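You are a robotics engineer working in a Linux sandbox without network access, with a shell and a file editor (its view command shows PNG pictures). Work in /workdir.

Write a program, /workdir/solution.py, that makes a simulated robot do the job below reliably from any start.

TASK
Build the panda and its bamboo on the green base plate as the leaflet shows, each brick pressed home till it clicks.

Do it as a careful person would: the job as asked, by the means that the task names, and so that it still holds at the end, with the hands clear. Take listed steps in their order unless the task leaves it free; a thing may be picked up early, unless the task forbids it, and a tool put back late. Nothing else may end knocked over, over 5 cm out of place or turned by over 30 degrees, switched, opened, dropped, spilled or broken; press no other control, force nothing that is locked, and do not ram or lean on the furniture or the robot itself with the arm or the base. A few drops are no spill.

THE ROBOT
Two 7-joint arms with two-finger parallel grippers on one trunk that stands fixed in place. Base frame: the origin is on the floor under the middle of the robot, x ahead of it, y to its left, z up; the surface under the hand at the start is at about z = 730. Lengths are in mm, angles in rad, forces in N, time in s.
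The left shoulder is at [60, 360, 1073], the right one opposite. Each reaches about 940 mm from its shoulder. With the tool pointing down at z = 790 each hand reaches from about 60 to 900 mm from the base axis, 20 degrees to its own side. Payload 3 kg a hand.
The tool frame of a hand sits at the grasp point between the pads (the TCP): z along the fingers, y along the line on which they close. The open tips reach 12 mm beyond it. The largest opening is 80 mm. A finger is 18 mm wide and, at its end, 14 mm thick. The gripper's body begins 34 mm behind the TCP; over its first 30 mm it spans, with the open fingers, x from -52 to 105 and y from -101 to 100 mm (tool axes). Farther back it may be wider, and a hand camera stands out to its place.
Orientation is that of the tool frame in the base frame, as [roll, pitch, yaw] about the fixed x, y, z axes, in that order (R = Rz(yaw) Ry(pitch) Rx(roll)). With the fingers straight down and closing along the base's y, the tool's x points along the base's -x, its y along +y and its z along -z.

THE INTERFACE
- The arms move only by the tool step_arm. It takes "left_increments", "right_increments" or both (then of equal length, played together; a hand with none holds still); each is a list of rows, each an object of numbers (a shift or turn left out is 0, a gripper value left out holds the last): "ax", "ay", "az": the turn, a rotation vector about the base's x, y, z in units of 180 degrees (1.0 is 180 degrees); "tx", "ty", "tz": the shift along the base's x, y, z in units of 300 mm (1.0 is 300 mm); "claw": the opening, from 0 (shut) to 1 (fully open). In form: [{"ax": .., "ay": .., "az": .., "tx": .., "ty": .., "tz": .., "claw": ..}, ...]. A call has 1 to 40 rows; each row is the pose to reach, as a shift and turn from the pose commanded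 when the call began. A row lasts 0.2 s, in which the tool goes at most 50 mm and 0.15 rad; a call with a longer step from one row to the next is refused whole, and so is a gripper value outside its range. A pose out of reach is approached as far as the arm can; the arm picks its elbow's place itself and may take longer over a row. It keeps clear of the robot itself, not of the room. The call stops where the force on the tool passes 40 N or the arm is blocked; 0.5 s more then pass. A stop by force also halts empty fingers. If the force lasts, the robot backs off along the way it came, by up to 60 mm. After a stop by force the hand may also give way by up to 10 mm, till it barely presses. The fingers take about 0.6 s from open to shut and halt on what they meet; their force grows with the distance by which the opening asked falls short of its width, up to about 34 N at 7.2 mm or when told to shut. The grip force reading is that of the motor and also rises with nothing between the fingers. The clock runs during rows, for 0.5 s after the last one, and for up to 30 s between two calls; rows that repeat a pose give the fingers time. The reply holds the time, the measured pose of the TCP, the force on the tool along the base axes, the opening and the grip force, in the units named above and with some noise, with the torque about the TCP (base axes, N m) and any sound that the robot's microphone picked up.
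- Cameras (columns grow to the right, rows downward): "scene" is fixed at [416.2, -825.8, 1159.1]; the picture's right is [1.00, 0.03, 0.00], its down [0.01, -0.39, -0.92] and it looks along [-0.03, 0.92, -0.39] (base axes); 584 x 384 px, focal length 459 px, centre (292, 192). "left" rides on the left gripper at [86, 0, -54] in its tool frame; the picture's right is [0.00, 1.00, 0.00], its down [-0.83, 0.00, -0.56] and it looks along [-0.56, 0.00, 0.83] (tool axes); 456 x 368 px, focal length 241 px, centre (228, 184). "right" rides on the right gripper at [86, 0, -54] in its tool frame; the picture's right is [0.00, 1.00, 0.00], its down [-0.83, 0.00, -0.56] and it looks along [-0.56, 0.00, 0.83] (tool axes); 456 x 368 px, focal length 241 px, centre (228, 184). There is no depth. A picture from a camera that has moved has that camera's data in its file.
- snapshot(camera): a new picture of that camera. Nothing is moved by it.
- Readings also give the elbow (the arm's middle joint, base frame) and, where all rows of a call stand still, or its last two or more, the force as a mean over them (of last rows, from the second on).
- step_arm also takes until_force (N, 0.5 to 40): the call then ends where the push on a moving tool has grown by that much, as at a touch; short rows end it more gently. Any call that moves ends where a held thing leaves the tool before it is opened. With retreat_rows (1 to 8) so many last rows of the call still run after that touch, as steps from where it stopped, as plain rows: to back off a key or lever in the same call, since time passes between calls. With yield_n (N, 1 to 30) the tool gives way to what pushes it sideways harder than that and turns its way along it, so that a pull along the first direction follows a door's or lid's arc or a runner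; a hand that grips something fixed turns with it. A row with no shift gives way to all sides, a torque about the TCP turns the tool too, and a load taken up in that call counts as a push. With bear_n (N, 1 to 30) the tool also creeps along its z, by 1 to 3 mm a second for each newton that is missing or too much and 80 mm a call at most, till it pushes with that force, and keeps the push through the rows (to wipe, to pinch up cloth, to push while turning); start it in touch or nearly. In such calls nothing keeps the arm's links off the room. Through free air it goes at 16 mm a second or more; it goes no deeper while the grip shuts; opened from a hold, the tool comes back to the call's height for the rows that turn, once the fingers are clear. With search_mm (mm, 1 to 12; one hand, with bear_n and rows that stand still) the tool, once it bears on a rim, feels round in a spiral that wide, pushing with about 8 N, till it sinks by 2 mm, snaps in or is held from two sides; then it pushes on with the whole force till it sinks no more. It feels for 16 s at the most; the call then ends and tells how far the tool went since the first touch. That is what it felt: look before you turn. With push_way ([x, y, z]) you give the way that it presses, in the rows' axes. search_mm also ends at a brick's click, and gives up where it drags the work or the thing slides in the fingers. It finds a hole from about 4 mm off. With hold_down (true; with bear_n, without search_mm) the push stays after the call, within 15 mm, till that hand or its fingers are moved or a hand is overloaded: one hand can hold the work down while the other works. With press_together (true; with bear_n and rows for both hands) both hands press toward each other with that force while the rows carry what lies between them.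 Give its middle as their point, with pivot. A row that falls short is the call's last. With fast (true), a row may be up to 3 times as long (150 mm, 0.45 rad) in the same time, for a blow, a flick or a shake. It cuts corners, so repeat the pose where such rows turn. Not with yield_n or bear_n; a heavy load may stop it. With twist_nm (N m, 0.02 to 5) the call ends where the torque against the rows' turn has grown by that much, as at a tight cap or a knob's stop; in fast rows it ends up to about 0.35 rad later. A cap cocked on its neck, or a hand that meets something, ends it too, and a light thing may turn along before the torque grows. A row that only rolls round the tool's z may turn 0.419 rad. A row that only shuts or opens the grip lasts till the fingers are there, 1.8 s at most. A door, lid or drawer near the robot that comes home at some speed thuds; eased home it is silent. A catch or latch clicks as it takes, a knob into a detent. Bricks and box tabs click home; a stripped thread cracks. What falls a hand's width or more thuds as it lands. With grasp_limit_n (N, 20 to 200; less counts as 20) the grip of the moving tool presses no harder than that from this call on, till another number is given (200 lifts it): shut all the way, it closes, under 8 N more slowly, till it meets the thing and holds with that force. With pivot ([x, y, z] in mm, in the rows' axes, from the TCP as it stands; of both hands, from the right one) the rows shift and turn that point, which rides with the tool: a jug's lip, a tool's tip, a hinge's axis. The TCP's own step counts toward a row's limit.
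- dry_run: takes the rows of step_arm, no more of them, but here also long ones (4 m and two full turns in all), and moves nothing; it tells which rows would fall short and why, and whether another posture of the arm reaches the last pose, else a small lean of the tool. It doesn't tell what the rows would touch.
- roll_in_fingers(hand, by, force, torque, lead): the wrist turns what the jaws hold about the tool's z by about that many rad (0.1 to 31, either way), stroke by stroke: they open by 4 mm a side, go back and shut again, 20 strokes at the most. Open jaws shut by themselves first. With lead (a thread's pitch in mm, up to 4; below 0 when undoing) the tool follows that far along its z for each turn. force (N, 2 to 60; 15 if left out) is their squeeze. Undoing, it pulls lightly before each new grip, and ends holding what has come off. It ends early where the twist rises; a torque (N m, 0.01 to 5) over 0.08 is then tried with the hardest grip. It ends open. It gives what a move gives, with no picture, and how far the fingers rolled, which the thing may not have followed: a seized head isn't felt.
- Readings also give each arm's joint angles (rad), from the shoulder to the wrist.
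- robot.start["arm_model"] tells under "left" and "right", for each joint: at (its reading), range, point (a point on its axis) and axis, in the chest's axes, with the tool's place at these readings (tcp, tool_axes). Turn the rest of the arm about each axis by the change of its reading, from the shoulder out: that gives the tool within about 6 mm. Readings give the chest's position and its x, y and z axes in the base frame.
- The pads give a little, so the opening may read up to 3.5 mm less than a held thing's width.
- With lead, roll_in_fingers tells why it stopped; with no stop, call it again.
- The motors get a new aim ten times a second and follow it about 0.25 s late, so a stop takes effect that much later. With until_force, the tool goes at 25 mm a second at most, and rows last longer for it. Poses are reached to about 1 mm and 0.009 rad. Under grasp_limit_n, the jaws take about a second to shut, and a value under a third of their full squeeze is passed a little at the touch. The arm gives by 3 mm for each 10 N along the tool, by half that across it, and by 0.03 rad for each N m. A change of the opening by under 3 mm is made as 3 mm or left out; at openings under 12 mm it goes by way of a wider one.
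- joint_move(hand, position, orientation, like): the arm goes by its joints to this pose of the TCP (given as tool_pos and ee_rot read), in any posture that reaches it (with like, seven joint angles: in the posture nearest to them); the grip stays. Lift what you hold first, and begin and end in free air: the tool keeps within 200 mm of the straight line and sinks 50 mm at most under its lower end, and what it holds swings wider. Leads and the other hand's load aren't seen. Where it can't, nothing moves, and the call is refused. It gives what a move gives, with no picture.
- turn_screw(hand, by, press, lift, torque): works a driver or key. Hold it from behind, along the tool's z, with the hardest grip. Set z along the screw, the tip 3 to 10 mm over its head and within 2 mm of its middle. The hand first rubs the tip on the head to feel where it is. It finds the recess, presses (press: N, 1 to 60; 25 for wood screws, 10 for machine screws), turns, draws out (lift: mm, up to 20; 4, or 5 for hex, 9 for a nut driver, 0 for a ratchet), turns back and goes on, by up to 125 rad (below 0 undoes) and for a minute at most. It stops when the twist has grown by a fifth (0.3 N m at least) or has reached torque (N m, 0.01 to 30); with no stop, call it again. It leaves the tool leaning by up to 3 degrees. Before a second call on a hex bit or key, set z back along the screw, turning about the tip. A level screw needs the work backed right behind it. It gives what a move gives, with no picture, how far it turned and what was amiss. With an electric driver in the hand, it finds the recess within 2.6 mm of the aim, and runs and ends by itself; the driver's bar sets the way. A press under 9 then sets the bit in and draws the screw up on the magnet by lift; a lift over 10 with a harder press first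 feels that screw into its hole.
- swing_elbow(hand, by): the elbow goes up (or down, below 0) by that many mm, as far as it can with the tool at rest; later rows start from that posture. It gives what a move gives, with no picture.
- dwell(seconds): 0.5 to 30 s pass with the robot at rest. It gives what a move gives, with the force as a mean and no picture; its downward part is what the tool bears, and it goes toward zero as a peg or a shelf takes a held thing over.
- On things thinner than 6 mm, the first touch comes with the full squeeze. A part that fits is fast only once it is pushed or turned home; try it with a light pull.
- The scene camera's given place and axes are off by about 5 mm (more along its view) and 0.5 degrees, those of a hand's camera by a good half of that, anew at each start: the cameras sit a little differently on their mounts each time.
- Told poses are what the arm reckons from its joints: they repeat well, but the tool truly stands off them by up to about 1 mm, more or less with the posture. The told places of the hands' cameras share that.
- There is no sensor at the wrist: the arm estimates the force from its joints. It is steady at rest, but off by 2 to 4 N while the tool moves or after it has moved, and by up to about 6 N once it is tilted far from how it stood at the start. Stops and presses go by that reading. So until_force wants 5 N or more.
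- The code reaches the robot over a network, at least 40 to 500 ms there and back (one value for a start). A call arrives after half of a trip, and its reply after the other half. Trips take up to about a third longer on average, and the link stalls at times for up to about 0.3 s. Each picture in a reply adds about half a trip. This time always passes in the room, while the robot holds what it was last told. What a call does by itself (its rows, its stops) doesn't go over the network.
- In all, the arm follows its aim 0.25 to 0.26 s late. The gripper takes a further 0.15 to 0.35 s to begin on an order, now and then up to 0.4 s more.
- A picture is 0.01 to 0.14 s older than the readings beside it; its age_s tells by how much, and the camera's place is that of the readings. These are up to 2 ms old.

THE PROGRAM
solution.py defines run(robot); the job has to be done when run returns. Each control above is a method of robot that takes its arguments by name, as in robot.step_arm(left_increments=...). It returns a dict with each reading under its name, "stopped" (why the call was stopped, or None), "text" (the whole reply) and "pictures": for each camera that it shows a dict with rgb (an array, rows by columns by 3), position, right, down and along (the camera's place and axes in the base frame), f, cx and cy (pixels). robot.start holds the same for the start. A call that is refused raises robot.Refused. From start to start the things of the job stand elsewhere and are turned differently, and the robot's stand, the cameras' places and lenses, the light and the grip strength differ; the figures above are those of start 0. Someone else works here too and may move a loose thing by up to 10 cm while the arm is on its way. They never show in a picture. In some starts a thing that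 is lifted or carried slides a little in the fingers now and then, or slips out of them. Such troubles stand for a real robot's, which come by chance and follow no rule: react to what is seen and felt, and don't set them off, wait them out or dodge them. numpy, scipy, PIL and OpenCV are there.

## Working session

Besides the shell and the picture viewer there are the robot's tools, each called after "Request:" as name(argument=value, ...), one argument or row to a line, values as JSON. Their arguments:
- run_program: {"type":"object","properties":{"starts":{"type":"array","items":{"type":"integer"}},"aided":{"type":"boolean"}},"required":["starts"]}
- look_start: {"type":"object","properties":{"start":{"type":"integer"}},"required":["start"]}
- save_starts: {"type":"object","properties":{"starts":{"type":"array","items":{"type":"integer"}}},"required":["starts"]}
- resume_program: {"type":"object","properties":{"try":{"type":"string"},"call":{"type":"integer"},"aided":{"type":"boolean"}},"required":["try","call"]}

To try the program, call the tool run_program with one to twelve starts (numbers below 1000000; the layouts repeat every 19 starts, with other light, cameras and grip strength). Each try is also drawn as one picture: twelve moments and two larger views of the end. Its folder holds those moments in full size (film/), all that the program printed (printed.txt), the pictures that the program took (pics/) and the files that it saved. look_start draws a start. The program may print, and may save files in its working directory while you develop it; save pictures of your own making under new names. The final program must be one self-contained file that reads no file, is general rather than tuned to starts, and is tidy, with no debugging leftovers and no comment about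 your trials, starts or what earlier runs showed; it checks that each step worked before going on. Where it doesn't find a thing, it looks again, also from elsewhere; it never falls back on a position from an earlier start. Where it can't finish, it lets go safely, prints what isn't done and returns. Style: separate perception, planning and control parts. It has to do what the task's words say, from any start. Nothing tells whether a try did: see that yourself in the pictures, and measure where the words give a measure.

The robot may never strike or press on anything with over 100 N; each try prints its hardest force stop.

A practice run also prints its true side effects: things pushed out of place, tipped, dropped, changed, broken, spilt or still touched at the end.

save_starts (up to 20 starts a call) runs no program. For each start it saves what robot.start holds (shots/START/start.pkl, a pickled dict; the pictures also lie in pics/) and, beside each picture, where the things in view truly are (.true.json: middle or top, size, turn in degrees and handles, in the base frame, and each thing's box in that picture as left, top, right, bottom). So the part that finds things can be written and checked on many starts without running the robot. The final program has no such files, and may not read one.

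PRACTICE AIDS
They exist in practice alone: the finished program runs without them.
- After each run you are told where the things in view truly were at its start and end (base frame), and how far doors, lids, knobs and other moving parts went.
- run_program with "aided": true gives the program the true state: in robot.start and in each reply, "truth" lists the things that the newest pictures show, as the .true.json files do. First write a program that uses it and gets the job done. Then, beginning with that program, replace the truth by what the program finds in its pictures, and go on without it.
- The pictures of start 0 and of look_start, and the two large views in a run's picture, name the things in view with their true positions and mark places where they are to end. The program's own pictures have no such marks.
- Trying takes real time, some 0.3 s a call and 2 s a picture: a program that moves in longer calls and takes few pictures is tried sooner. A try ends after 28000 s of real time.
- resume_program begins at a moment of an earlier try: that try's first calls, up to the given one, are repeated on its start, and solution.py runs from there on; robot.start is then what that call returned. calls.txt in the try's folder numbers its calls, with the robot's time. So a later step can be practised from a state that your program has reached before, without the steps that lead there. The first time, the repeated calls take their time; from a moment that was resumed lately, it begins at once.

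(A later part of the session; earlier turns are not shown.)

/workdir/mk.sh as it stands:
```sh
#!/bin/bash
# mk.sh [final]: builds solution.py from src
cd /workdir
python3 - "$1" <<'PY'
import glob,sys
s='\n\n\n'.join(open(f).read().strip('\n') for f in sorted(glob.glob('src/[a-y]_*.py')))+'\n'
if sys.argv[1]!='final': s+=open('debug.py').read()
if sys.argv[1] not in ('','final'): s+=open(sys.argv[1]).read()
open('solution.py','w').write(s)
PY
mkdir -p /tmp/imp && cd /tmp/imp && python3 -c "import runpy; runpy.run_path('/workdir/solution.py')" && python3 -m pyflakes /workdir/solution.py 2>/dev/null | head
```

View /workdir/v/leaf.png

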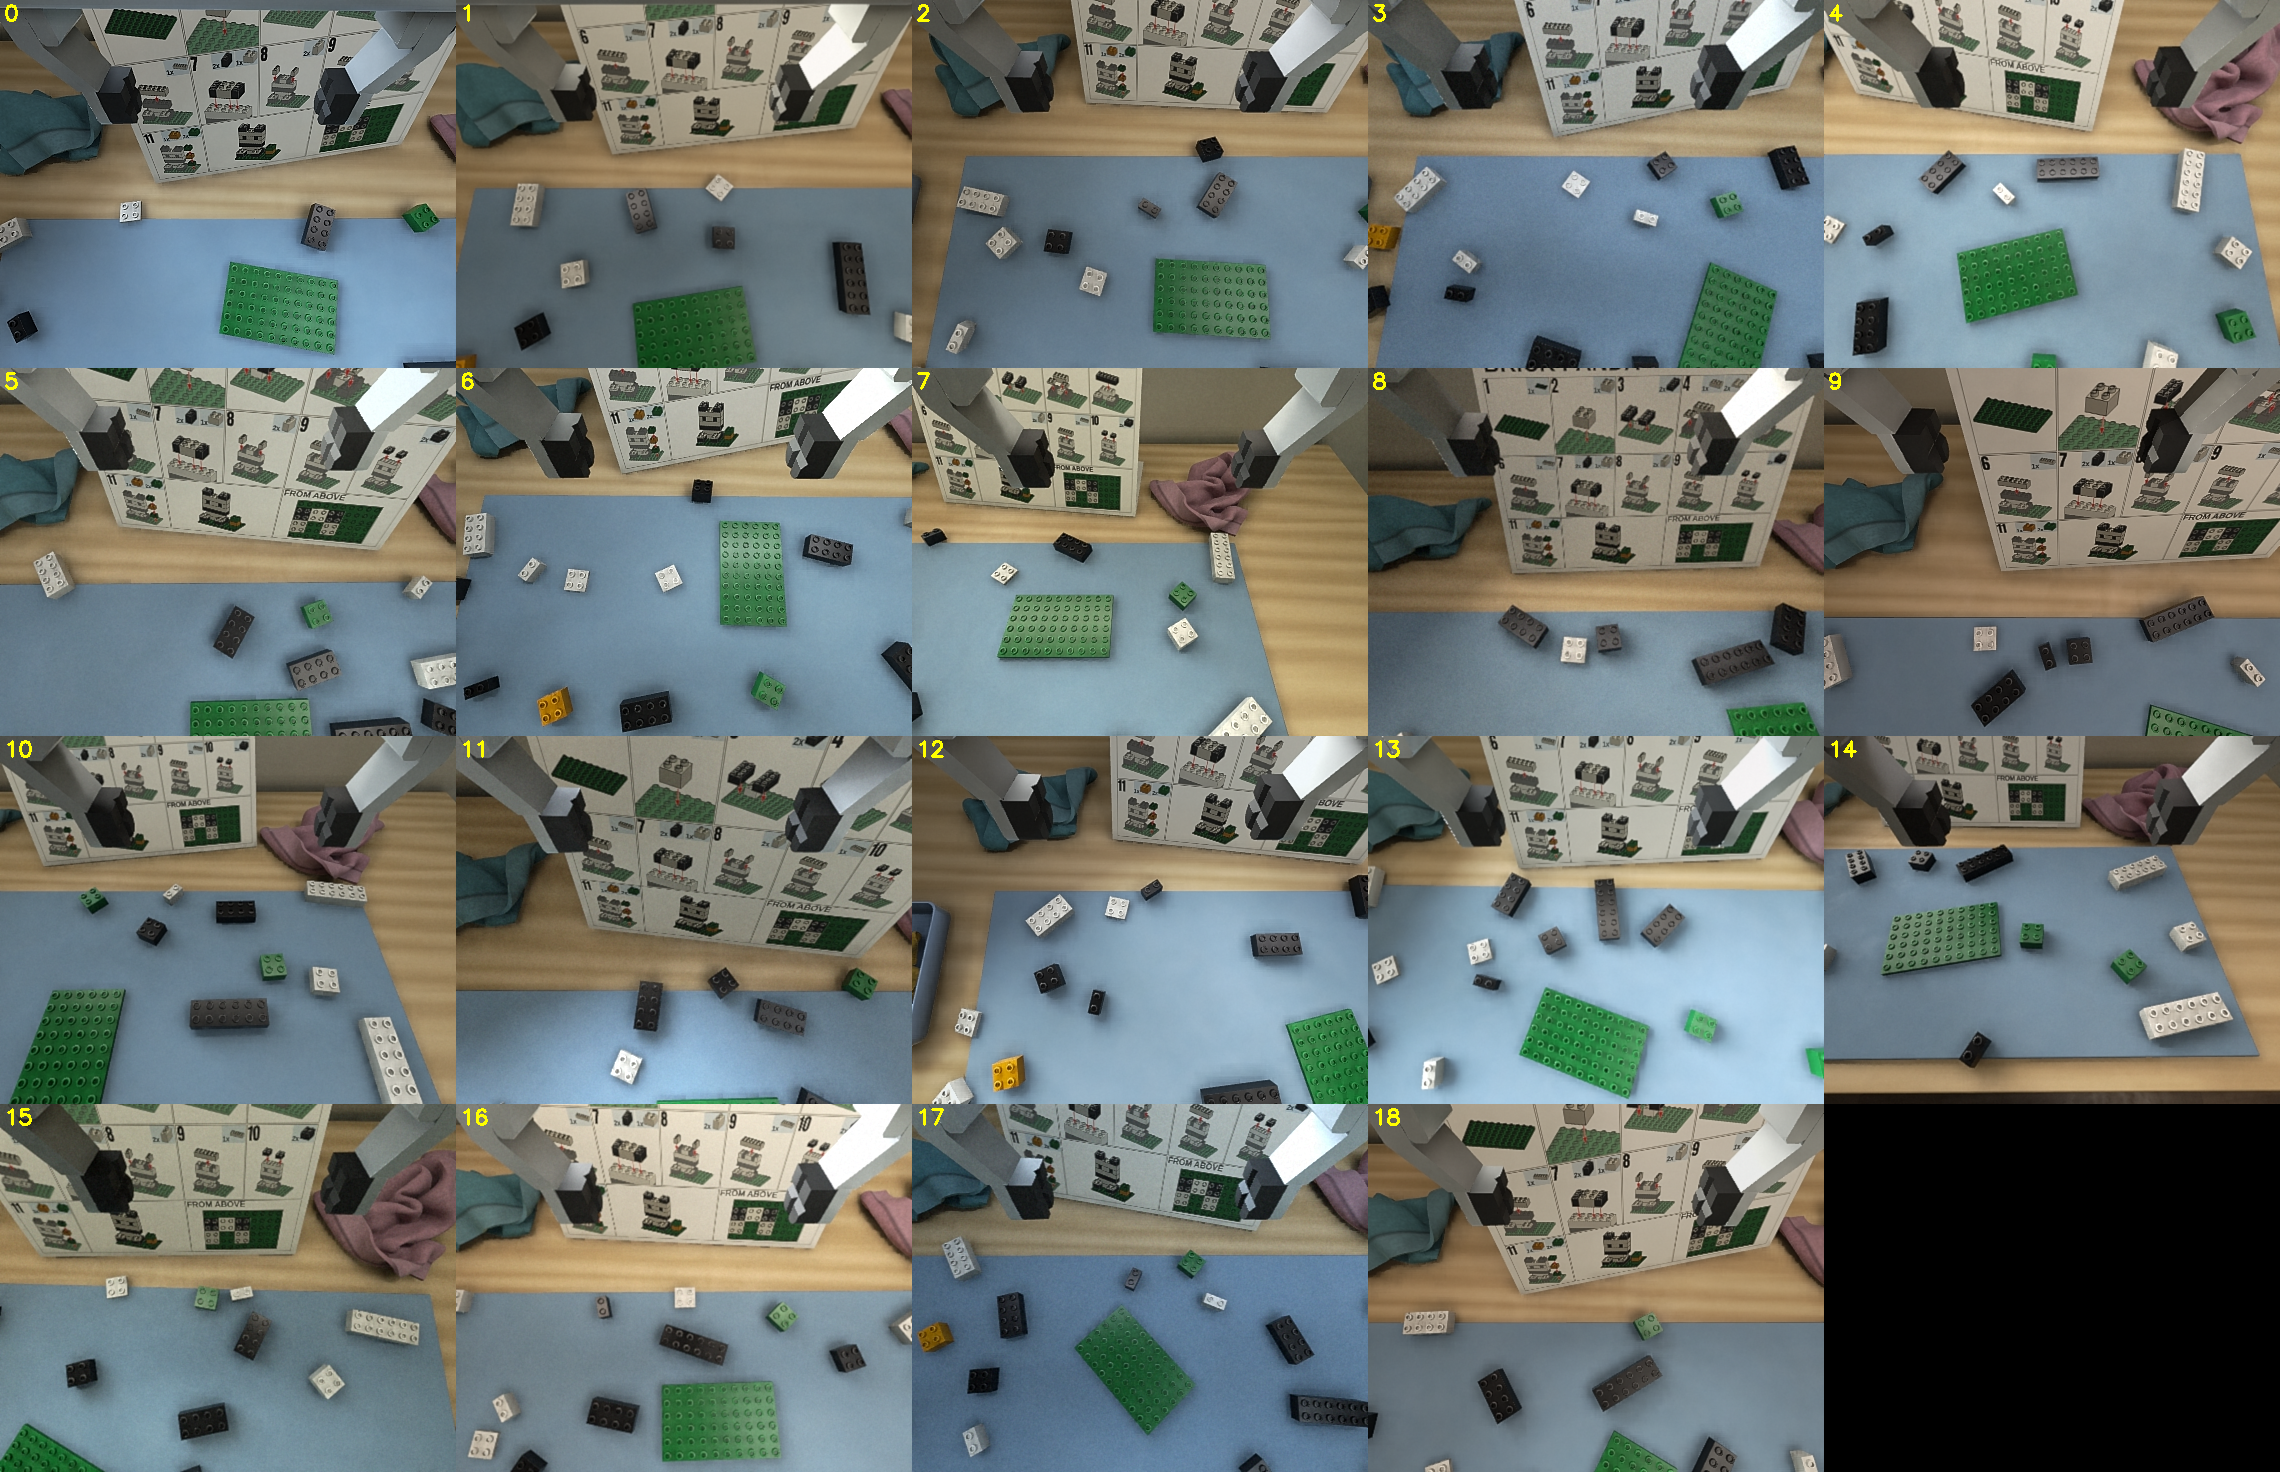

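```bash
cd /workdir && rm -f v/*.png && ./mk.sh; df -h /workdir | tail -1
```

```text
/dev/vda        252G  9.0G   73G  12% /
```

Request:
run_program(
  starts=[180,181,182,183,184,185,186,187,188,189,190,191],
)

```text
start 180: the program ran to its end; ended at 853 s after 475 calls; force stops 1, the hardest at 44 N; side effects: none; picture: runs/042_start180/film.png
truly, at the start (base frame, mm): green base plate middle [409.0, -72.0, 741.0], turned -105.0 degrees; white two-by-two brick middle [462.0, 490.0, 745.0], turned -105.0 degrees; black two-by-four brick middle [488.0, 196.0, 748.0], turned 129.0 degrees; black two-by-four brick middle [294.0, 2.0, 748.0], turned -179.0 degrees; white two-by-two building plate middle [561.0, 221.0, 741.0], turned 2.0 degrees; white two-by-two building plate middle [391.0, 487.0, 739.0], turned -140.0 degrees; white two-by-four brick middle [531.0, 432.0, 748.0], turned -153.0 degrees; black two-by-six brick middle [589.0, -52.0, 748.0], turned -69.0 degrees; white two-by-six brick middle [319.0, -244.0, 748.0], turned 76.0 degrees; white two-by-two brick middle [382.0, -334.0, 748.0], turned -159.0 degrees; black one-by-two brick middle [247.0, 447.0, 748.0], turned 122.0 degrees; black one-by-two brick middle [539.0, 132.0, 748.0], turned -161.0 degrees; white one-by-two brick middle [520.0, -141.0, 748.0], turned 37.0 degrees; white one-by-two brick middle [268.0, 379.0, 748.0], turned -120.0 degrees; white two-by-six brick middle [530.0, -295.0, 748.0], turned -94.0 degrees; black two-by-two brick middle [546.0, 88.0, 748.0], turned 5.0 degrees
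truly, at the end (base frame, mm): green base plate middle [399.0, -68.0, 741.0], turned -103.0 degrees; white two-by-two brick middle [376.0, -95.0, 831.0], turned 167.0 degrees; black two-by-four brick middle [399.0, -68.0, 754.0], turned 167.0 degrees; black two-by-four brick middle [384.0, -130.0, 754.0], turned 167.0 degrees; white two-by-two building plate middle [400.0, -134.0, 767.0], turned 77.0 degrees; white two-by-two building plate middle [414.0, -72.0, 767.0], turned -103.0 degrees; white two-by-four brick middle [376.0, -95.0, 773.0], turned -103.0 degrees; black two-by-six brick middle [376.0, -95.0, 793.0], turned -104.0 degrees; white two-by-six brick middle [376.0, -95.0, 812.0], turned 76.0 degrees; white two-by-two brick middle [376.0, -95.0, 754.0], turned 167.0 degrees; black one-by-two brick middle [382.0, -72.0, 831.0], turned 167.0 degrees; black one-by-two brick middle [370.0, -119.0, 831.0], turned 167.0 degrees; white one-by-two brick middle [367.0, -134.0, 831.0], turned -14.0 degrees; white one-by-two brick middle [385.0, -56.0, 831.0], turned 166.0 degrees; white two-by-six brick middle [376.0, -95.0, 850.0], turned -103.0 degrees; black two-by-two brick middle [369.0, -126.0, 869.0], turned 76.0 degrees

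start 181: the program ran to its end; ended at 733 s after 455 calls; force stops 1, the hardest at 40 N; side effects: none; picture: runs/042_start181/film.png
truly, at the start (base frame, mm): green base plate middle [480.0, -123.0, 741.0], turned 1.0 degrees; white two-by-two brick middle [522.0, 306.0, 748.0], turned 36.0 degrees; black two-by-four brick middle [535.0, 106.0, 748.0], turned 79.0 degrees; black two-by-four brick middle [686.0, -321.0, 748.0], turned -89.0 degrees; white two-by-two building plate middle [751.0, 139.0, 739.0], turned -109.0 degrees; white two-by-two building plate middle [607.0, 317.0, 741.0], turned -149.0 degrees; white two-by-four brick middle [732.0, 213.0, 748.0], turned -113.0 degrees; black two-by-six brick middle [528.0, -310.0, 748.0], turned -89.0 degrees; white two-by-six brick middle [473.0, -490.0, 748.0], turned -179.0 degrees; white two-by-two brick middle [569.0, -438.0, 748.0], turned 174.0 degrees; black one-by-two brick middle [552.0, 253.0, 748.0], turned -60.0 degrees; white one-by-two brick middle [722.0, -216.0, 748.0], turned -37.0 degrees; white one-by-two brick middle [406.0, 317.0, 748.0], turned 144.0 degrees; white two-by-six brick middle [723.0, -491.0, 748.0], turned 81.0 degrees; black two-by-two brick middle [649.0, -192.0, 748.0], turned -25.0 degrees; black two-by-two brick middle [616.0, 207.0, 748.0], turned -70.0 degrees
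truly, at the end (base frame, mm): green base plate middle [474.0, -118.0, 741.0], turned 2.0 degrees; black two-by-four brick middle [410.0, -120.0, 754.0], turned 92.0 degrees; black two-by-four brick middle [474.0, -118.0, 754.0], turned -88.0 degrees; white two-by-two building plate middle [411.0, -136.0, 767.0], turned -178.0 degrees; white two-by-two building plate middle [474.0, -134.0, 767.0], turned -178.0 degrees; white two-by-four brick middle [441.0, -103.0, 773.0], turned -178.0 degrees; black two-by-six brick middle [442.0, -103.0, 792.0], turned 2.0 degrees; white two-by-six brick middle [442.0, -103.0, 812.0], turned -178.0 degrees; white one-by-two brick middle [482.0, -101.0, 831.0], turned 92.0 degrees; white two-by-six brick middle [442.0, -103.0, 850.0], turned -178.0 degrees; black two-by-two brick middle [410.0, -104.0, 869.0], turned 2.0 degrees; black two-by-two brick middle [473.0, -102.0, 869.0], turned -88.0 degrees; green two-by-two brick middle [538.0, -132.0, 754.0], turned 92.0 degrees; yellow two-by-two brick middle [538.0, -132.0, 773.0], turned 92.0 degrees; green two-by-two brick middle [538.0, -132.0, 793.0], turned 2.0 degrees; yellow sock middle [611.0, 522.0, 753.0], its own corners (two of the hem, then the upper outer ends) [[680.0, 525.0, 740.0], [587.0, 551.0, 756.0], [593.0, 515.0, 736.0], [588.0, 474.0, 738.0]], the middle of its top edge [644.0, 512.0, 767.0], 32% lying open
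Setback: the brick slipped out of the fingers.

start 182: the program ran to its end; ended at 955 s after 511 calls; force stops 0; side effects: none; picture: runs/042_start182/film.png
truly, at the start (base frame, mm): green base plate middle [405.0, 86.0, 741.0], turned 91.0 degrees; white two-by-two brick middle [258.0, 516.0, 748.0], turned 55.0 degrees; black two-by-four brick middle [571.0, 181.0, 748.0], turned -6.0 degrees; black two-by-four brick middle [556.0, -2.0, 748.0], turned -106.0 degrees; white two-by-two building plate middle [492.0, 209.0, 741.0], turned -112.0 degrees; white two-by-two building plate middle [428.0, 376.0, 741.0], turned -65.0 degrees; white two-by-four brick middle [524.0, 500.0, 748.0], turned -30.0 degrees; black two-by-six brick middle [432.0, -62.0, 748.0], turned -116.0 degrees; white two-by-six brick middle [361.0, -209.0, 748.0], turned 178.0 degrees; white two-by-two brick middle [445.0, -279.0, 748.0], turned 20.0 degrees; black one-by-two brick middle [258.0, 422.0, 748.0], turned -73.0 degrees; black one-by-two brick middle [296.0, 86.0, 748.0], turned -14.0 degrees; white one-by-two brick middle [293.0, 201.0, 748.0], turned -137.0 degrees; white one-by-two brick middle [240.0, 383.0, 748.0], turned 180.0 degrees; white two-by-six brick middle [539.0, -243.0, 748.0], turned 157.0 degrees; black two-by-two brick middle [601.0, 75.0, 746.0], turned -56.0 degrees
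truly, at the end (base frame, mm): green base plate middle [399.0, 90.0, 741.0], turned 92.0 degrees; white two-by-two brick middle [384.0, 58.0, 831.0], turned 92.0 degrees; black two-by-four brick middle [399.0, 90.0, 754.0], turned 2.0 degrees; black two-by-four brick middle [401.0, 26.0, 754.0], turned 2.0 degrees; white two-by-two building plate middle [417.0, 27.0, 767.0], turned -88.0 degrees; white two-by-two building plate middle [415.0, 91.0, 767.0], turned -88.0 degrees; white two-by-four brick middle [384.0, 58.0, 773.0], turned -88.0 degrees; black two-by-six brick middle [384.0, 58.0, 793.0], turned -88.0 degrees; white two-by-six brick middle [384.0, 58.0, 812.0], turned 92.0 degrees; white two-by-two brick middle [384.0, 58.0, 754.0], turned 2.0 degrees; white two-by-six brick middle [384.0, 58.0, 850.0], turned 92.0 degrees; black two-by-two brick middle [383.0, 90.0, 869.0], turned -88.0 degrees; black two-by-two brick middle [386.0, 26.0, 869.0], turned -88.0 degrees; green two-by-two brick middle [412.0, 155.0, 793.0], turned -178.0 degrees; yellow two-by-two brick middle [412.0, 155.0, 773.0], turned -178.0 degrees; green two-by-two brick middle [413.0, 155.0, 754.0], turned -88.0 degrees

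start 183: the program ran to its end; ended at 714 s after 437 calls; force stops 0; side effects: none; picture: runs/042_start183/film.png
truly, at the start (base frame, mm): green base plate middle [471.0, -137.0, 741.0], turned -167.0 degrees; white two-by-two brick middle [449.0, 375.0, 747.0], turned 48.0 degrees; black two-by-four brick middle [650.0, -69.0, 748.0], turned -88.0 degrees; black two-by-four brick middle [727.0, -223.0, 748.0], turned -1.0 degrees; white two-by-two building plate middle [709.0, 169.0, 741.0], turned -13.0 degrees; white two-by-two building plate middle [541.0, 377.0, 740.0], turned -100.0 degrees; white two-by-four brick middle [694.0, 270.0, 748.0], turned 132.0 degrees; black two-by-six brick middle [448.0, 4.0, 748.0], turned 97.0 degrees; white two-by-six brick middle [512.0, -301.0, 748.0], turned -63.0 degrees; white two-by-two brick middle [496.0, -437.0, 748.0], turned -88.0 degrees; black one-by-two brick middle [569.0, 194.0, 748.0], turned -11.0 degrees; black one-by-two brick middle [737.0, 115.0, 748.0], turned 125.0 degrees; white one-by-two brick middle [397.0, 106.0, 748.0], turned 173.0 degrees; white one-by-two brick middle [392.0, 262.0, 748.0], turned -57.0 degrees; white two-by-six brick middle [670.0, -459.0, 748.0], turned -119.0 degrees; black two-by-two brick middle [411.0, -249.0, 748.0], turned 36.0 degrees
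truly, at the end (base frame, mm): green base plate middle [463.0, -127.0, 741.0], turned -167.0 degrees; black two-by-four brick middle [401.0, -141.0, 754.0], turned -77.0 degrees; black two-by-four brick middle [463.0, -127.0, 754.0], turned -77.0 degrees; white two-by-two building plate middle [404.0, -157.0, 767.0], turned 13.0 degrees; white two-by-two building plate middle [467.0, -143.0, 767.0], turned -167.0 degrees; black two-by-six brick middle [429.0, -119.0, 793.0], turned 13.0 degrees; white two-by-six brick middle [429.0, -119.0, 812.0], turned 13.0 degrees; white one-by-two brick middle [468.0, -110.0, 831.0], turned -78.0 degrees; white two-by-six brick middle [429.0, -118.0, 850.0], turned -167.0 degrees; black two-by-two brick middle [397.0, -125.0, 869.0], turned 103.0 degrees; black two-by-two brick middle [460.0, -112.0, 869.0], turned 13.0 degrees; green two-by-two brick middle [529.0, -129.0, 793.0], turned 13.0 degrees; yellow two-by-two brick middle [529.0, -129.0, 773.0], turned -77.0 degrees; green two-by-two brick middle [529.0, -129.0, 754.0], turned 13.0 degrees; yellow sock middle [605.0, 494.0, 755.0], its own corners (two of the hem, then the upper outer ends) [[626.0, 523.0, 737.0], [597.0, 446.0, 738.0], [611.0, 447.0, 746.0], [549.0, 469.0, 752.0]], the middle of its top edge [602.0, 521.0, 762.0], 31% lying open; yellow sock middle [611.0, 572.0, 753.0], its own corners (two of the hem, then the upper outer ends) [[680.0, 575.0, 740.0], [587.0, 601.0, 756.0], [593.0, 565.0, 736.0], [588.0, 524.0, 738.0]], the middle of its top edge [644.0, 562.0, 767.0], 32% lying open

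start 184: the program ran to its end; ended at 765 s after 452 calls; force stops 0; side effects: none; picture: runs/042_start184/film.png
truly, at the start (base frame, mm): green base plate middle [515.0, 146.0, 741.0], turned 70.0 degrees; white two-by-two brick middle [599.0, 518.0, 746.0], turned 123.0 degrees; black two-by-four brick middle [729.0, 263.0, 748.0], turned -27.0 degrees; black two-by-four brick middle [678.0, 27.0, 748.0], turned 134.0 degrees; white two-by-two building plate middle [640.0, 306.0, 741.0], turned 18.0 degrees; white two-by-two building plate middle [614.0, 444.0, 741.0], turned 26.0 degrees; white two-by-four brick middle [744.0, 497.0, 748.0], turned 0.0 degrees; black two-by-six brick middle [704.0, 112.0, 748.0], turned 4.0 degrees; white two-by-six brick middle [523.0, -305.0, 748.0], turned 85.0 degrees; white two-by-two brick middle [439.0, -266.0, 748.0], turned 165.0 degrees; black one-by-two brick middle [521.0, 457.0, 748.0], turned -142.0 degrees; black one-by-two brick middle [595.0, 288.0, 748.0], turned -106.0 degrees; white one-by-two brick middle [380.0, 86.0, 747.0], turned 145.0 degrees; white one-by-two brick middle [478.0, 349.0, 748.0], turned -176.0 degrees; white two-by-six brick middle [690.0, -267.0, 748.0], turned 2.0 degrees; black two-by-two brick middle [655.0, 195.0, 748.0], turned -153.0 degrees
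truly, at the end (base frame, mm): green base plate middle [508.0, 147.0, 741.0], turned 70.0 degrees; white two-by-two brick middle [482.0, 122.0, 831.0], turned 160.0 degrees; black two-by-four brick middle [508.0, 147.0, 754.0], turned 160.0 degrees; black two-by-four brick middle [486.0, 87.0, 754.0], turned 160.0 degrees; white two-by-two building plate middle [501.0, 81.0, 767.0], turned -20.0 degrees; white two-by-two building plate middle [523.0, 141.0, 767.0], turned 70.0 degrees; white two-by-four brick middle [482.0, 122.0, 773.0], turned -110.0 degrees; black two-by-six brick middle [482.0, 122.0, 792.0], turned -110.0 degrees; white two-by-six brick middle [481.0, 122.0, 850.0], turned 70.0 degrees; black one-by-two brick middle [490.0, 145.0, 831.0], turned 160.0 degrees; white one-by-two brick middle [468.0, 85.0, 831.0], turned 160.0 degrees; white one-by-two brick middle [495.0, 160.0, 831.0], turned 160.0 degrees; white two-by-six brick middle [482.0, 122.0, 812.0], turned 70.0 degrees; black two-by-two brick middle [470.0, 93.0, 869.0], turned 159.0 degrees; black two-by-two brick middle [493.0, 152.0, 869.0], turned 160.0 degrees; green two-by-two brick middle [545.0, 201.0, 754.0], turned -20.0 degrees

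start 185: the program ran to its end; ended at 840 s after 472 calls; force stops 0; side effects: none; picture: runs/042_start185/film.png
truly, at the start (base frame, mm): green base plate middle [600.0, -48.0, 741.0], turned -80.0 degrees; white two-by-two brick middle [622.0, 428.0, 746.0], turned 111.0 degrees; black two-by-four brick middle [485.0, 157.0, 748.0], turned 123.0 degrees; black two-by-four brick middle [740.0, 133.0, 748.0], turned 33.0 degrees; white two-by-two building plate middle [607.0, 166.0, 741.0], turned -36.0 degrees; white two-by-two building plate middle [629.0, 273.0, 741.0], turned 152.0 degrees; white two-by-four brick middle [763.0, 274.0, 748.0], turned 66.0 degrees; black two-by-six brick middle [747.0, -88.0, 748.0], turned 125.0 degrees; white two-by-six brick middle [484.0, -363.0, 748.0], turned 101.0 degrees; white two-by-two brick middle [592.0, -401.0, 748.0], turned 109.0 degrees; black one-by-two brick middle [483.0, 269.0, 748.0], turned -173.0 degrees; black one-by-two brick middle [449.0, -121.0, 748.0], turned -30.0 degrees; white one-by-two brick middle [562.0, 110.0, 748.0], turned 2.0 degrees; white one-by-two brick middle [473.0, 472.0, 742.0], turned 98.0 degrees; white two-by-six brick middle [720.0, -355.0, 748.0], turned 114.0 degrees; black two-by-two brick middle [753.0, 28.0, 748.0], turned 167.0 degrees
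truly, at the end (base frame, mm): green base plate middle [581.0, -49.0, 741.0], turned -82.0 degrees; black two-by-four brick middle [591.0, -113.0, 754.0], turned 8.0 degrees; white two-by-two building plate middle [607.0, -110.0, 767.0], turned 8.0 degrees; white two-by-two building plate middle [597.0, -47.0, 767.0], turned -172.0 degrees; white two-by-four brick middle [570.0, -83.0, 773.0], turned 98.0 degrees; black two-by-six brick middle [570.0, -83.0, 793.0], turned 98.0 degrees; white two-by-six brick middle [570.0, -83.0, 812.0], turned 98.0 degrees; white two-by-six brick middle [570.0, -83.0, 850.0], turned 98.0 degrees; black two-by-two brick middle [574.0, -115.0, 870.0], turned -172.0 degrees; black two-by-two brick middle [565.0, -52.0, 869.0], turned -82.0 degrees; green two-by-two brick middle [588.0, 16.0, 754.0], turned -172.0 degrees; yellow two-by-two brick middle [588.0, 16.0, 773.0], turned -82.0 degrees; green two-by-two brick middle [588.0, 16.0, 793.0], turned 8.0 degrees; yellow sock middle [655.0, 544.0, 755.0], its own corners (two of the hem, then the upper outer ends) [[677.0, 572.0, 737.0], [648.0, 496.0, 738.0], [661.0, 497.0, 746.0], [599.0, 519.0, 752.0]], the middle of its top edge [652.0, 570.0, 762.0], 31% lying open; yellow sock middle [661.0, 621.0, 753.0], its own corners (two of the hem, then the upper outer ends) [[731.0, 625.0, 740.0], [637.0, 651.0, 756.0], [643.0, 614.0, 736.0], [638.0, 574.0, 738.0]], the middle of its top edge [694.0, 612.0, 767.0], 32% lying open; blue sock tray middle [660.0, 575.0, 750.0], turned 90.0 degrees

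start 186: the program ran to its end; ended at 1051 s after 596 calls; force stops 0; side effects: none; picture: runs/042_start186/film.png
truly, at the start (base frame, mm): green base plate middle [417.0, 97.0, 741.0], turned -116.0 degrees; white two-by-two brick middle [354.0, 363.0, 748.0], turned -106.0 degrees; black two-by-four brick middle [503.0, -99.0, 748.0], turned 101.0 degrees; black two-by-four brick middle [617.0, -167.0, 748.0], turned -27.0 degrees; white two-by-two building plate middle [690.0, 44.0, 741.0], turned 10.0 degrees; white two-by-two building plate middle [481.0, 406.0, 741.0], turned -88.0 degrees; white two-by-four brick middle [683.0, 293.0, 748.0], turned -130.0 degrees; black two-by-six brick middle [397.0, -95.0, 748.0], turned -161.0 degrees; white two-by-six brick middle [371.0, -273.0, 748.0], turned 101.0 degrees; white two-by-two brick middle [555.0, -270.0, 748.0], turned 127.0 degrees; black one-by-two brick middle [444.0, 347.0, 748.0], turned 103.0 degrees; black one-by-two brick middle [642.0, 228.0, 748.0], turned -174.0 degrees; white one-by-two brick middle [679.0, -151.0, 748.0], turned -78.0 degrees; white one-by-two brick middle [355.0, 435.0, 742.0], turned 148.0 degrees; white two-by-six brick middle [631.0, -359.0, 748.0], turned 78.0 degrees; black two-by-two brick middle [563.0, 76.0, 748.0], turned 105.0 degrees
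truly, at the end (base frame, mm): green base plate middle [409.0, 104.0, 741.0], turned -117.0 degrees; black two-by-four brick middle [381.0, 47.0, 754.0], turned -27.0 degrees; black two-by-four brick middle [409.0, 104.0, 754.0], turned -27.0 degrees; white two-by-two building plate middle [395.0, 40.0, 767.0], turned -26.0 degrees; white two-by-four brick middle [381.0, 83.0, 773.0], turned -117.0 degrees; black two-by-six brick middle [381.0, 83.0, 793.0], turned 63.0 degrees; white two-by-six brick middle [381.0, 83.0, 812.0], turned 63.0 degrees; white two-by-two brick middle [381.0, 83.0, 831.0], turned 153.0 degrees; black one-by-two brick middle [392.0, 104.0, 831.0], turned 153.0 degrees; white one-by-two brick middle [399.0, 118.0, 831.0], turned -27.0 degrees; white two-by-six brick middle [381.0, 82.0, 850.0], turned 63.0 degrees; black two-by-two brick middle [395.0, 111.0, 869.0], turned 63.0 degrees; black two-by-two brick middle [367.0, 54.0, 869.0], turned 63.0 degrees; green two-by-two brick middle [452.0, 154.0, 754.0], turned -117.0 degrees; yellow two-by-two brick middle [452.0, 154.0, 773.0], turned -27.0 degrees; green two-by-two brick middle [452.0, 154.0, 793.0], turned -27.0 degrees

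start 187: the program ran to its end; ended at 904 s after 599 calls; force stops 0; side effects: none; picture: runs/042_start187/film.png
truly, at the start (base frame, mm): green base plate middle [505.0, 87.0, 741.0], turned 91.0 degrees; white two-by-two brick middle [572.0, 517.0, 748.0], turned -6.0 degrees; black two-by-four brick middle [514.0, 232.0, 748.0], turned 79.0 degrees; black two-by-four brick middle [375.0, 74.0, 748.0], turned 152.0 degrees; white two-by-two building plate middle [679.0, 133.0, 741.0], turned -179.0 degrees; white two-by-two building plate middle [476.0, 408.0, 741.0], turned -6.0 degrees; white two-by-four brick middle [675.0, 503.0, 748.0], turned -93.0 degrees; black two-by-six brick middle [607.0, 121.0, 748.0], turned 72.0 degrees; white two-by-six brick middle [385.0, -255.0, 748.0], turned -167.0 degrees; white two-by-two brick middle [556.0, -223.0, 748.0], turned 163.0 degrees; black one-by-two brick middle [407.0, 504.0, 748.0], turned 25.0 degrees; black one-by-two brick middle [663.0, 257.0, 748.0], turned -166.0 degrees; white one-by-two brick middle [324.0, 10.0, 746.0], turned 42.0 degrees; white one-by-two brick middle [524.0, 381.0, 748.0], turned 34.0 degrees; white two-by-six brick middle [644.0, -227.0, 748.0], turned 122.0 degrees; black two-by-two brick middle [587.0, -102.0, 748.0], turned -163.0 degrees
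truly, at the end (base frame, mm): green base plate middle [495.0, 84.0, 741.0], turned 91.0 degrees; white two-by-two brick middle [480.0, 52.0, 831.0], turned -89.0 degrees; black two-by-four brick middle [495.0, 84.0, 754.0], turned 1.0 degrees; black two-by-four brick middle [496.0, 20.0, 754.0], turned -179.0 degrees; white two-by-two building plate middle [512.0, 21.0, 767.0], turned -179.0 degrees; white two-by-two building plate middle [511.0, 85.0, 767.0], turned 1.0 degrees; white two-by-four brick middle [480.0, 52.0, 773.0], turned -89.0 degrees; black two-by-six brick middle [480.0, 52.0, 792.0], turned 91.0 degrees; white two-by-six brick middle [480.0, 52.0, 850.0], turned -89.0 degrees; white two-by-two brick middle [480.0, 52.0, 754.0], turned -179.0 degrees; black one-by-two brick middle [479.0, 76.0, 831.0], turned -179.0 degrees; white one-by-two brick middle [479.0, 92.0, 831.0], turned 1.0 degrees; white two-by-six brick middle [480.0, 52.0, 812.0], turned 91.0 degrees; black two-by-two brick middle [480.0, 20.0, 869.0], turned -89.0 degrees; black two-by-two brick middle [479.0, 84.0, 869.0], turned -89.0 degrees; green two-by-two brick middle [510.0, 149.0, 754.0], turned 91.0 degrees

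start 188: the program ran to its end; ended at 774 s after 420 calls; force stops 0; side effects: none; picture: runs/042_start188/film.png
truly, at the start (base frame, mm): green base plate middle [573.0, 140.0, 741.0], turned 43.0 degrees; white two-by-two brick middle [609.0, 544.0, 742.0], turned 71.0 degrees; black two-by-four brick middle [648.0, 324.0, 748.0], turned 13.0 degrees; black two-by-four brick middle [610.0, -90.0, 748.0], turned 25.0 degrees; white two-by-two building plate middle [402.0, 291.0, 741.0], turned 104.0 degrees; white two-by-two building plate middle [445.0, 559.0, 735.0], turned -56.0 degrees; white two-by-four brick middle [739.0, 416.0, 748.0], turned -151.0 degrees; black two-by-six brick middle [514.0, -131.0, 748.0], turned -95.0 degrees; white two-by-six brick middle [430.0, -194.0, 748.0], turned 149.0 degrees; white two-by-two brick middle [467.0, -282.0, 748.0], turned -36.0 degrees; black one-by-two brick middle [499.0, 470.0, 748.0], turned -117.0 degrees; black one-by-two brick middle [703.0, 141.0, 748.0], turned -25.0 degrees; white one-by-two brick middle [666.0, 18.0, 748.0], turned -113.0 degrees; white one-by-two brick middle [481.0, 352.0, 748.0], turned 28.0 degrees; white two-by-six brick middle [648.0, -275.0, 748.0], turned 80.0 degrees; black two-by-two brick middle [437.0, -22.0, 748.0], turned -146.0 degrees
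truly, at the end (base frame, mm): green base plate middle [564.0, 137.0, 741.0], turned 41.0 degrees; black two-by-four brick middle [612.0, 179.0, 754.0], turned 131.0 degrees; black two-by-four brick middle [564.0, 136.0, 754.0], turned -49.0 degrees; white two-by-two building plate middle [602.0, 191.0, 767.0], turned 131.0 degrees; white two-by-two building plate middle [554.0, 148.0, 767.0], turned -138.0 degrees; white two-by-four brick middle [599.0, 146.0, 773.0], turned -139.0 degrees; black two-by-six brick middle [599.0, 146.0, 793.0], turned -138.0 degrees; white two-by-six brick middle [599.0, 146.0, 812.0], turned 42.0 degrees; white two-by-two brick middle [599.0, 146.0, 831.0], turned 42.0 degrees; black one-by-two brick middle [581.0, 130.0, 831.0], turned -49.0 degrees; black one-by-two brick middle [617.0, 162.0, 831.0], turned -48.0 degrees; white one-by-two brick middle [629.0, 172.0, 831.0], turned -48.0 degrees; white one-by-two brick middle [569.0, 119.0, 831.0], turned -49.0 degrees; white two-by-six brick middle [599.0, 146.0, 850.0], turned 42.0 degrees; black two-by-two brick middle [623.0, 167.0, 869.0], turned -138.0 degrees; black two-by-two brick middle [575.0, 125.0, 870.0], turned -48.0 degrees
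Setback: the brick slipped out of the fingers.

start 189: the program ran to its end; ended at 835 s after 504 calls; force stops 0; side effects: none; picture: runs/042_start189/film.png
truly, at the start (base frame, mm): green base plate middle [397.0, 105.0, 741.0], turned 151.0 degrees; white two-by-two brick middle [299.0, 423.0, 748.0], turned 85.0 degrees; black two-by-four brick middle [537.0, 269.0, 748.0], turned 32.0 degrees; black two-by-four brick middle [447.0, -19.0, 748.0], turned 147.0 degrees; white two-by-two building plate middle [371.0, 324.0, 741.0], turned 69.0 degrees; white two-by-two building plate middle [436.0, 342.0, 741.0], turned -162.0 degrees; white two-by-four brick middle [638.0, 385.0, 748.0], turned -88.0 degrees; black two-by-six brick middle [554.0, 90.0, 748.0], turned -61.0 degrees; white two-by-six brick middle [528.0, -304.0, 748.0], turned -168.0 degrees; white two-by-two brick middle [319.0, -164.0, 748.0], turned -97.0 degrees; black one-by-two brick middle [527.0, 520.0, 748.0], turned -109.0 degrees; black one-by-two brick middle [415.0, 223.0, 748.0], turned -111.0 degrees; white one-by-two brick middle [449.0, -142.0, 748.0], turned 7.0 degrees; white one-by-two brick middle [463.0, 510.0, 748.0], turned 146.0 degrees; white two-by-six brick middle [628.0, -285.0, 748.0], turned -86.0 degrees; black two-by-two brick middle [293.0, -44.0, 748.0], turned 178.0 degrees
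truly, at the end (base frame, mm): green base plate middle [393.0, 113.0, 741.0], turned 151.0 degrees; white two-by-two brick middle [372.0, 142.0, 831.0], turned 61.0 degrees; black two-by-four brick middle [393.0, 113.0, 754.0], turned 61.0 degrees; black two-by-four brick middle [336.0, 144.0, 754.0], turned -119.0 degrees; white two-by-two building plate middle [329.0, 130.0, 767.0], turned 62.0 degrees; white two-by-two building plate middle [385.0, 99.0, 767.0], turned -119.0 degrees; white two-by-four brick middle [372.0, 142.0, 773.0], turned -29.0 degrees; black two-by-six brick middle [372.0, 142.0, 793.0], turned -29.0 degrees; white two-by-six brick middle [372.0, 142.0, 812.0], turned -29.0 degrees; white two-by-two brick middle [372.0, 142.0, 754.0], turned -29.0 degrees; white two-by-six brick middle [372.0, 142.0, 850.0], turned -29.0 degrees; black two-by-two brick middle [344.0, 158.0, 869.0], turned 151.0 degrees; black two-by-two brick middle [400.0, 127.0, 870.0], turned 61.0 degrees; green two-by-two brick middle [441.0, 68.0, 754.0], turned -29.0 degrees; yellow two-by-two brick middle [441.0, 68.0, 773.0], turned 151.0 degrees; green two-by-two brick middle [441.0, 68.0, 792.0], turned 151.0 degrees

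start 190: the program ran to its end; ended at 833 s after 540 calls; force stops 0; side effects: none; picture: runs/042_start190/film.png
truly, at the start (base frame, mm): green base plate middle [515.0, 54.0, 741.0], turned 80.0 degrees; white two-by-two brick middle [341.0, 533.0, 742.0], turned 34.0 degrees; black two-by-four brick middle [335.0, 52.0, 748.0], turned -112.0 degrees; black two-by-four brick middle [626.0, -9.0, 748.0], turned 160.0 degrees; white two-by-two building plate middle [651.0, 280.0, 739.0], turned 8.0 degrees; white two-by-two building plate middle [522.0, 477.0, 740.0], turned -57.0 degrees; white two-by-four brick middle [611.0, 463.0, 748.0], turned -60.0 degrees; black two-by-six brick middle [428.0, -160.0, 748.0], turned -89.0 degrees; white two-by-six brick middle [356.0, -230.0, 748.0], turned -91.0 degrees; white two-by-two brick middle [391.0, -334.0, 748.0], turned 122.0 degrees; black one-by-two brick middle [492.0, 410.0, 748.0], turned 35.0 degrees; black one-by-two brick middle [412.0, 199.0, 748.0], turned 119.0 degrees; white one-by-two brick middle [378.0, -141.0, 748.0], turned 130.0 degrees; white one-by-two brick middle [300.0, 387.0, 748.0], turned 78.0 degrees; white two-by-six brick middle [613.0, -287.0, 748.0], turned 73.0 degrees; black two-by-two brick middle [288.0, -137.0, 748.0], turned 76.0 degrees
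truly, at the end (base frame, mm): green base plate middle [504.0, 52.0, 741.0], turned 83.0 degrees; white two-by-two brick middle [484.0, 22.0, 831.0], turned -7.0 degrees; black two-by-four brick middle [504.0, 52.0, 754.0], turned 173.0 degrees; black two-by-four brick middle [496.0, -11.0, 754.0], turned 173.0 degrees; white two-by-two building plate middle [512.0, -13.0, 767.0], turned -7.0 degrees; white two-by-two building plate middle [520.0, 50.0, 767.0], turned -97.0 degrees; white two-by-four brick middle [484.0, 22.0, 773.0], turned -97.0 degrees; black two-by-six brick middle [484.0, 22.0, 793.0], turned -97.0 degrees; white two-by-six brick middle [484.0, 22.0, 812.0], turned -97.0 degrees; white two-by-two brick middle [484.0, 22.0, 754.0], turned 173.0 degrees; black one-by-two brick middle [481.0, -1.0, 831.0], turned -7.0 degrees; white one-by-two brick middle [479.0, -17.0, 831.0], turned 173.0 degrees; white two-by-six brick middle [484.0, 22.0, 850.0], turned 83.0 degrees; black two-by-two brick middle [480.0, -9.0, 869.0], turned 83.0 degrees; black two-by-two brick middle [488.0, 54.0, 869.0], turned -7.0 degrees; green two-by-two brick middle [528.0, 114.0, 754.0], turned 83.0 degrees

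start 191: the program ran to its end; ended at 857 s after 504 calls; force stops 0; side effects: none; picture: runs/042_start191/film.png
truly, at the start (base frame, mm): green base plate middle [483.0, 117.0, 741.0], turned -82.0 degrees; white two-by-two brick middle [560.0, 287.0, 748.0], turned -79.0 degrees; black two-by-four brick middle [651.0, 195.0, 748.0], turned 17.0 degrees; black two-by-four brick middle [404.0, -40.0, 748.0], turned 45.0 degrees; white two-by-two building plate middle [689.0, 73.0, 741.0], turned -130.0 degrees; white two-by-two building plate middle [351.0, 478.0, 740.0], turned 133.0 degrees; white two-by-four brick middle [660.0, 371.0, 748.0], turned -1.0 degrees; black two-by-six brick middle [556.0, -110.0, 748.0], turned 177.0 degrees; white two-by-six brick middle [481.0, -214.0, 748.0], turned 76.0 degrees; white two-by-two brick middle [509.0, -321.0, 748.0], turned -146.0 degrees; black one-by-two brick middle [355.0, 320.0, 748.0], turned 146.0 degrees; black one-by-two brick middle [390.0, 77.0, 748.0], turned 129.0 degrees; white one-by-two brick middle [339.0, -268.0, 748.0], turned 171.0 degrees; white one-by-two brick middle [380.0, 421.0, 748.0], turned -9.0 degrees; white two-by-six brick middle [648.0, -309.0, 748.0], turned -64.0 degrees; black two-by-two brick middle [610.0, 71.0, 748.0], turned 86.0 degrees
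truly, at the end (base frame, mm): green base plate middle [470.0, 122.0, 741.0], turned -80.0 degrees; black two-by-four brick middle [480.0, 59.0, 754.0], turned 10.0 degrees; white two-by-two building plate middle [496.0, 62.0, 767.0], turned -80.0 degrees; white two-by-two building plate middle [485.0, 125.0, 767.0], turned -170.0 degrees; white two-by-six brick middle [459.0, 88.0, 850.0], turned -81.0 degrees; black two-by-two brick middle [465.0, 56.0, 869.0], turned 100.0 degrees; black two-by-two brick middle [454.0, 119.0, 869.0], turned 99.0 degrees; green two-by-two brick middle [475.0, 188.0, 754.0], turned 100.0 degrees; yellow two-by-two brick middle [475.0, 188.0, 773.0], turned -80.0 degrees; green two-by-two brick middle [475.0, 188.0, 793.0], turned -80.0 degrees
```

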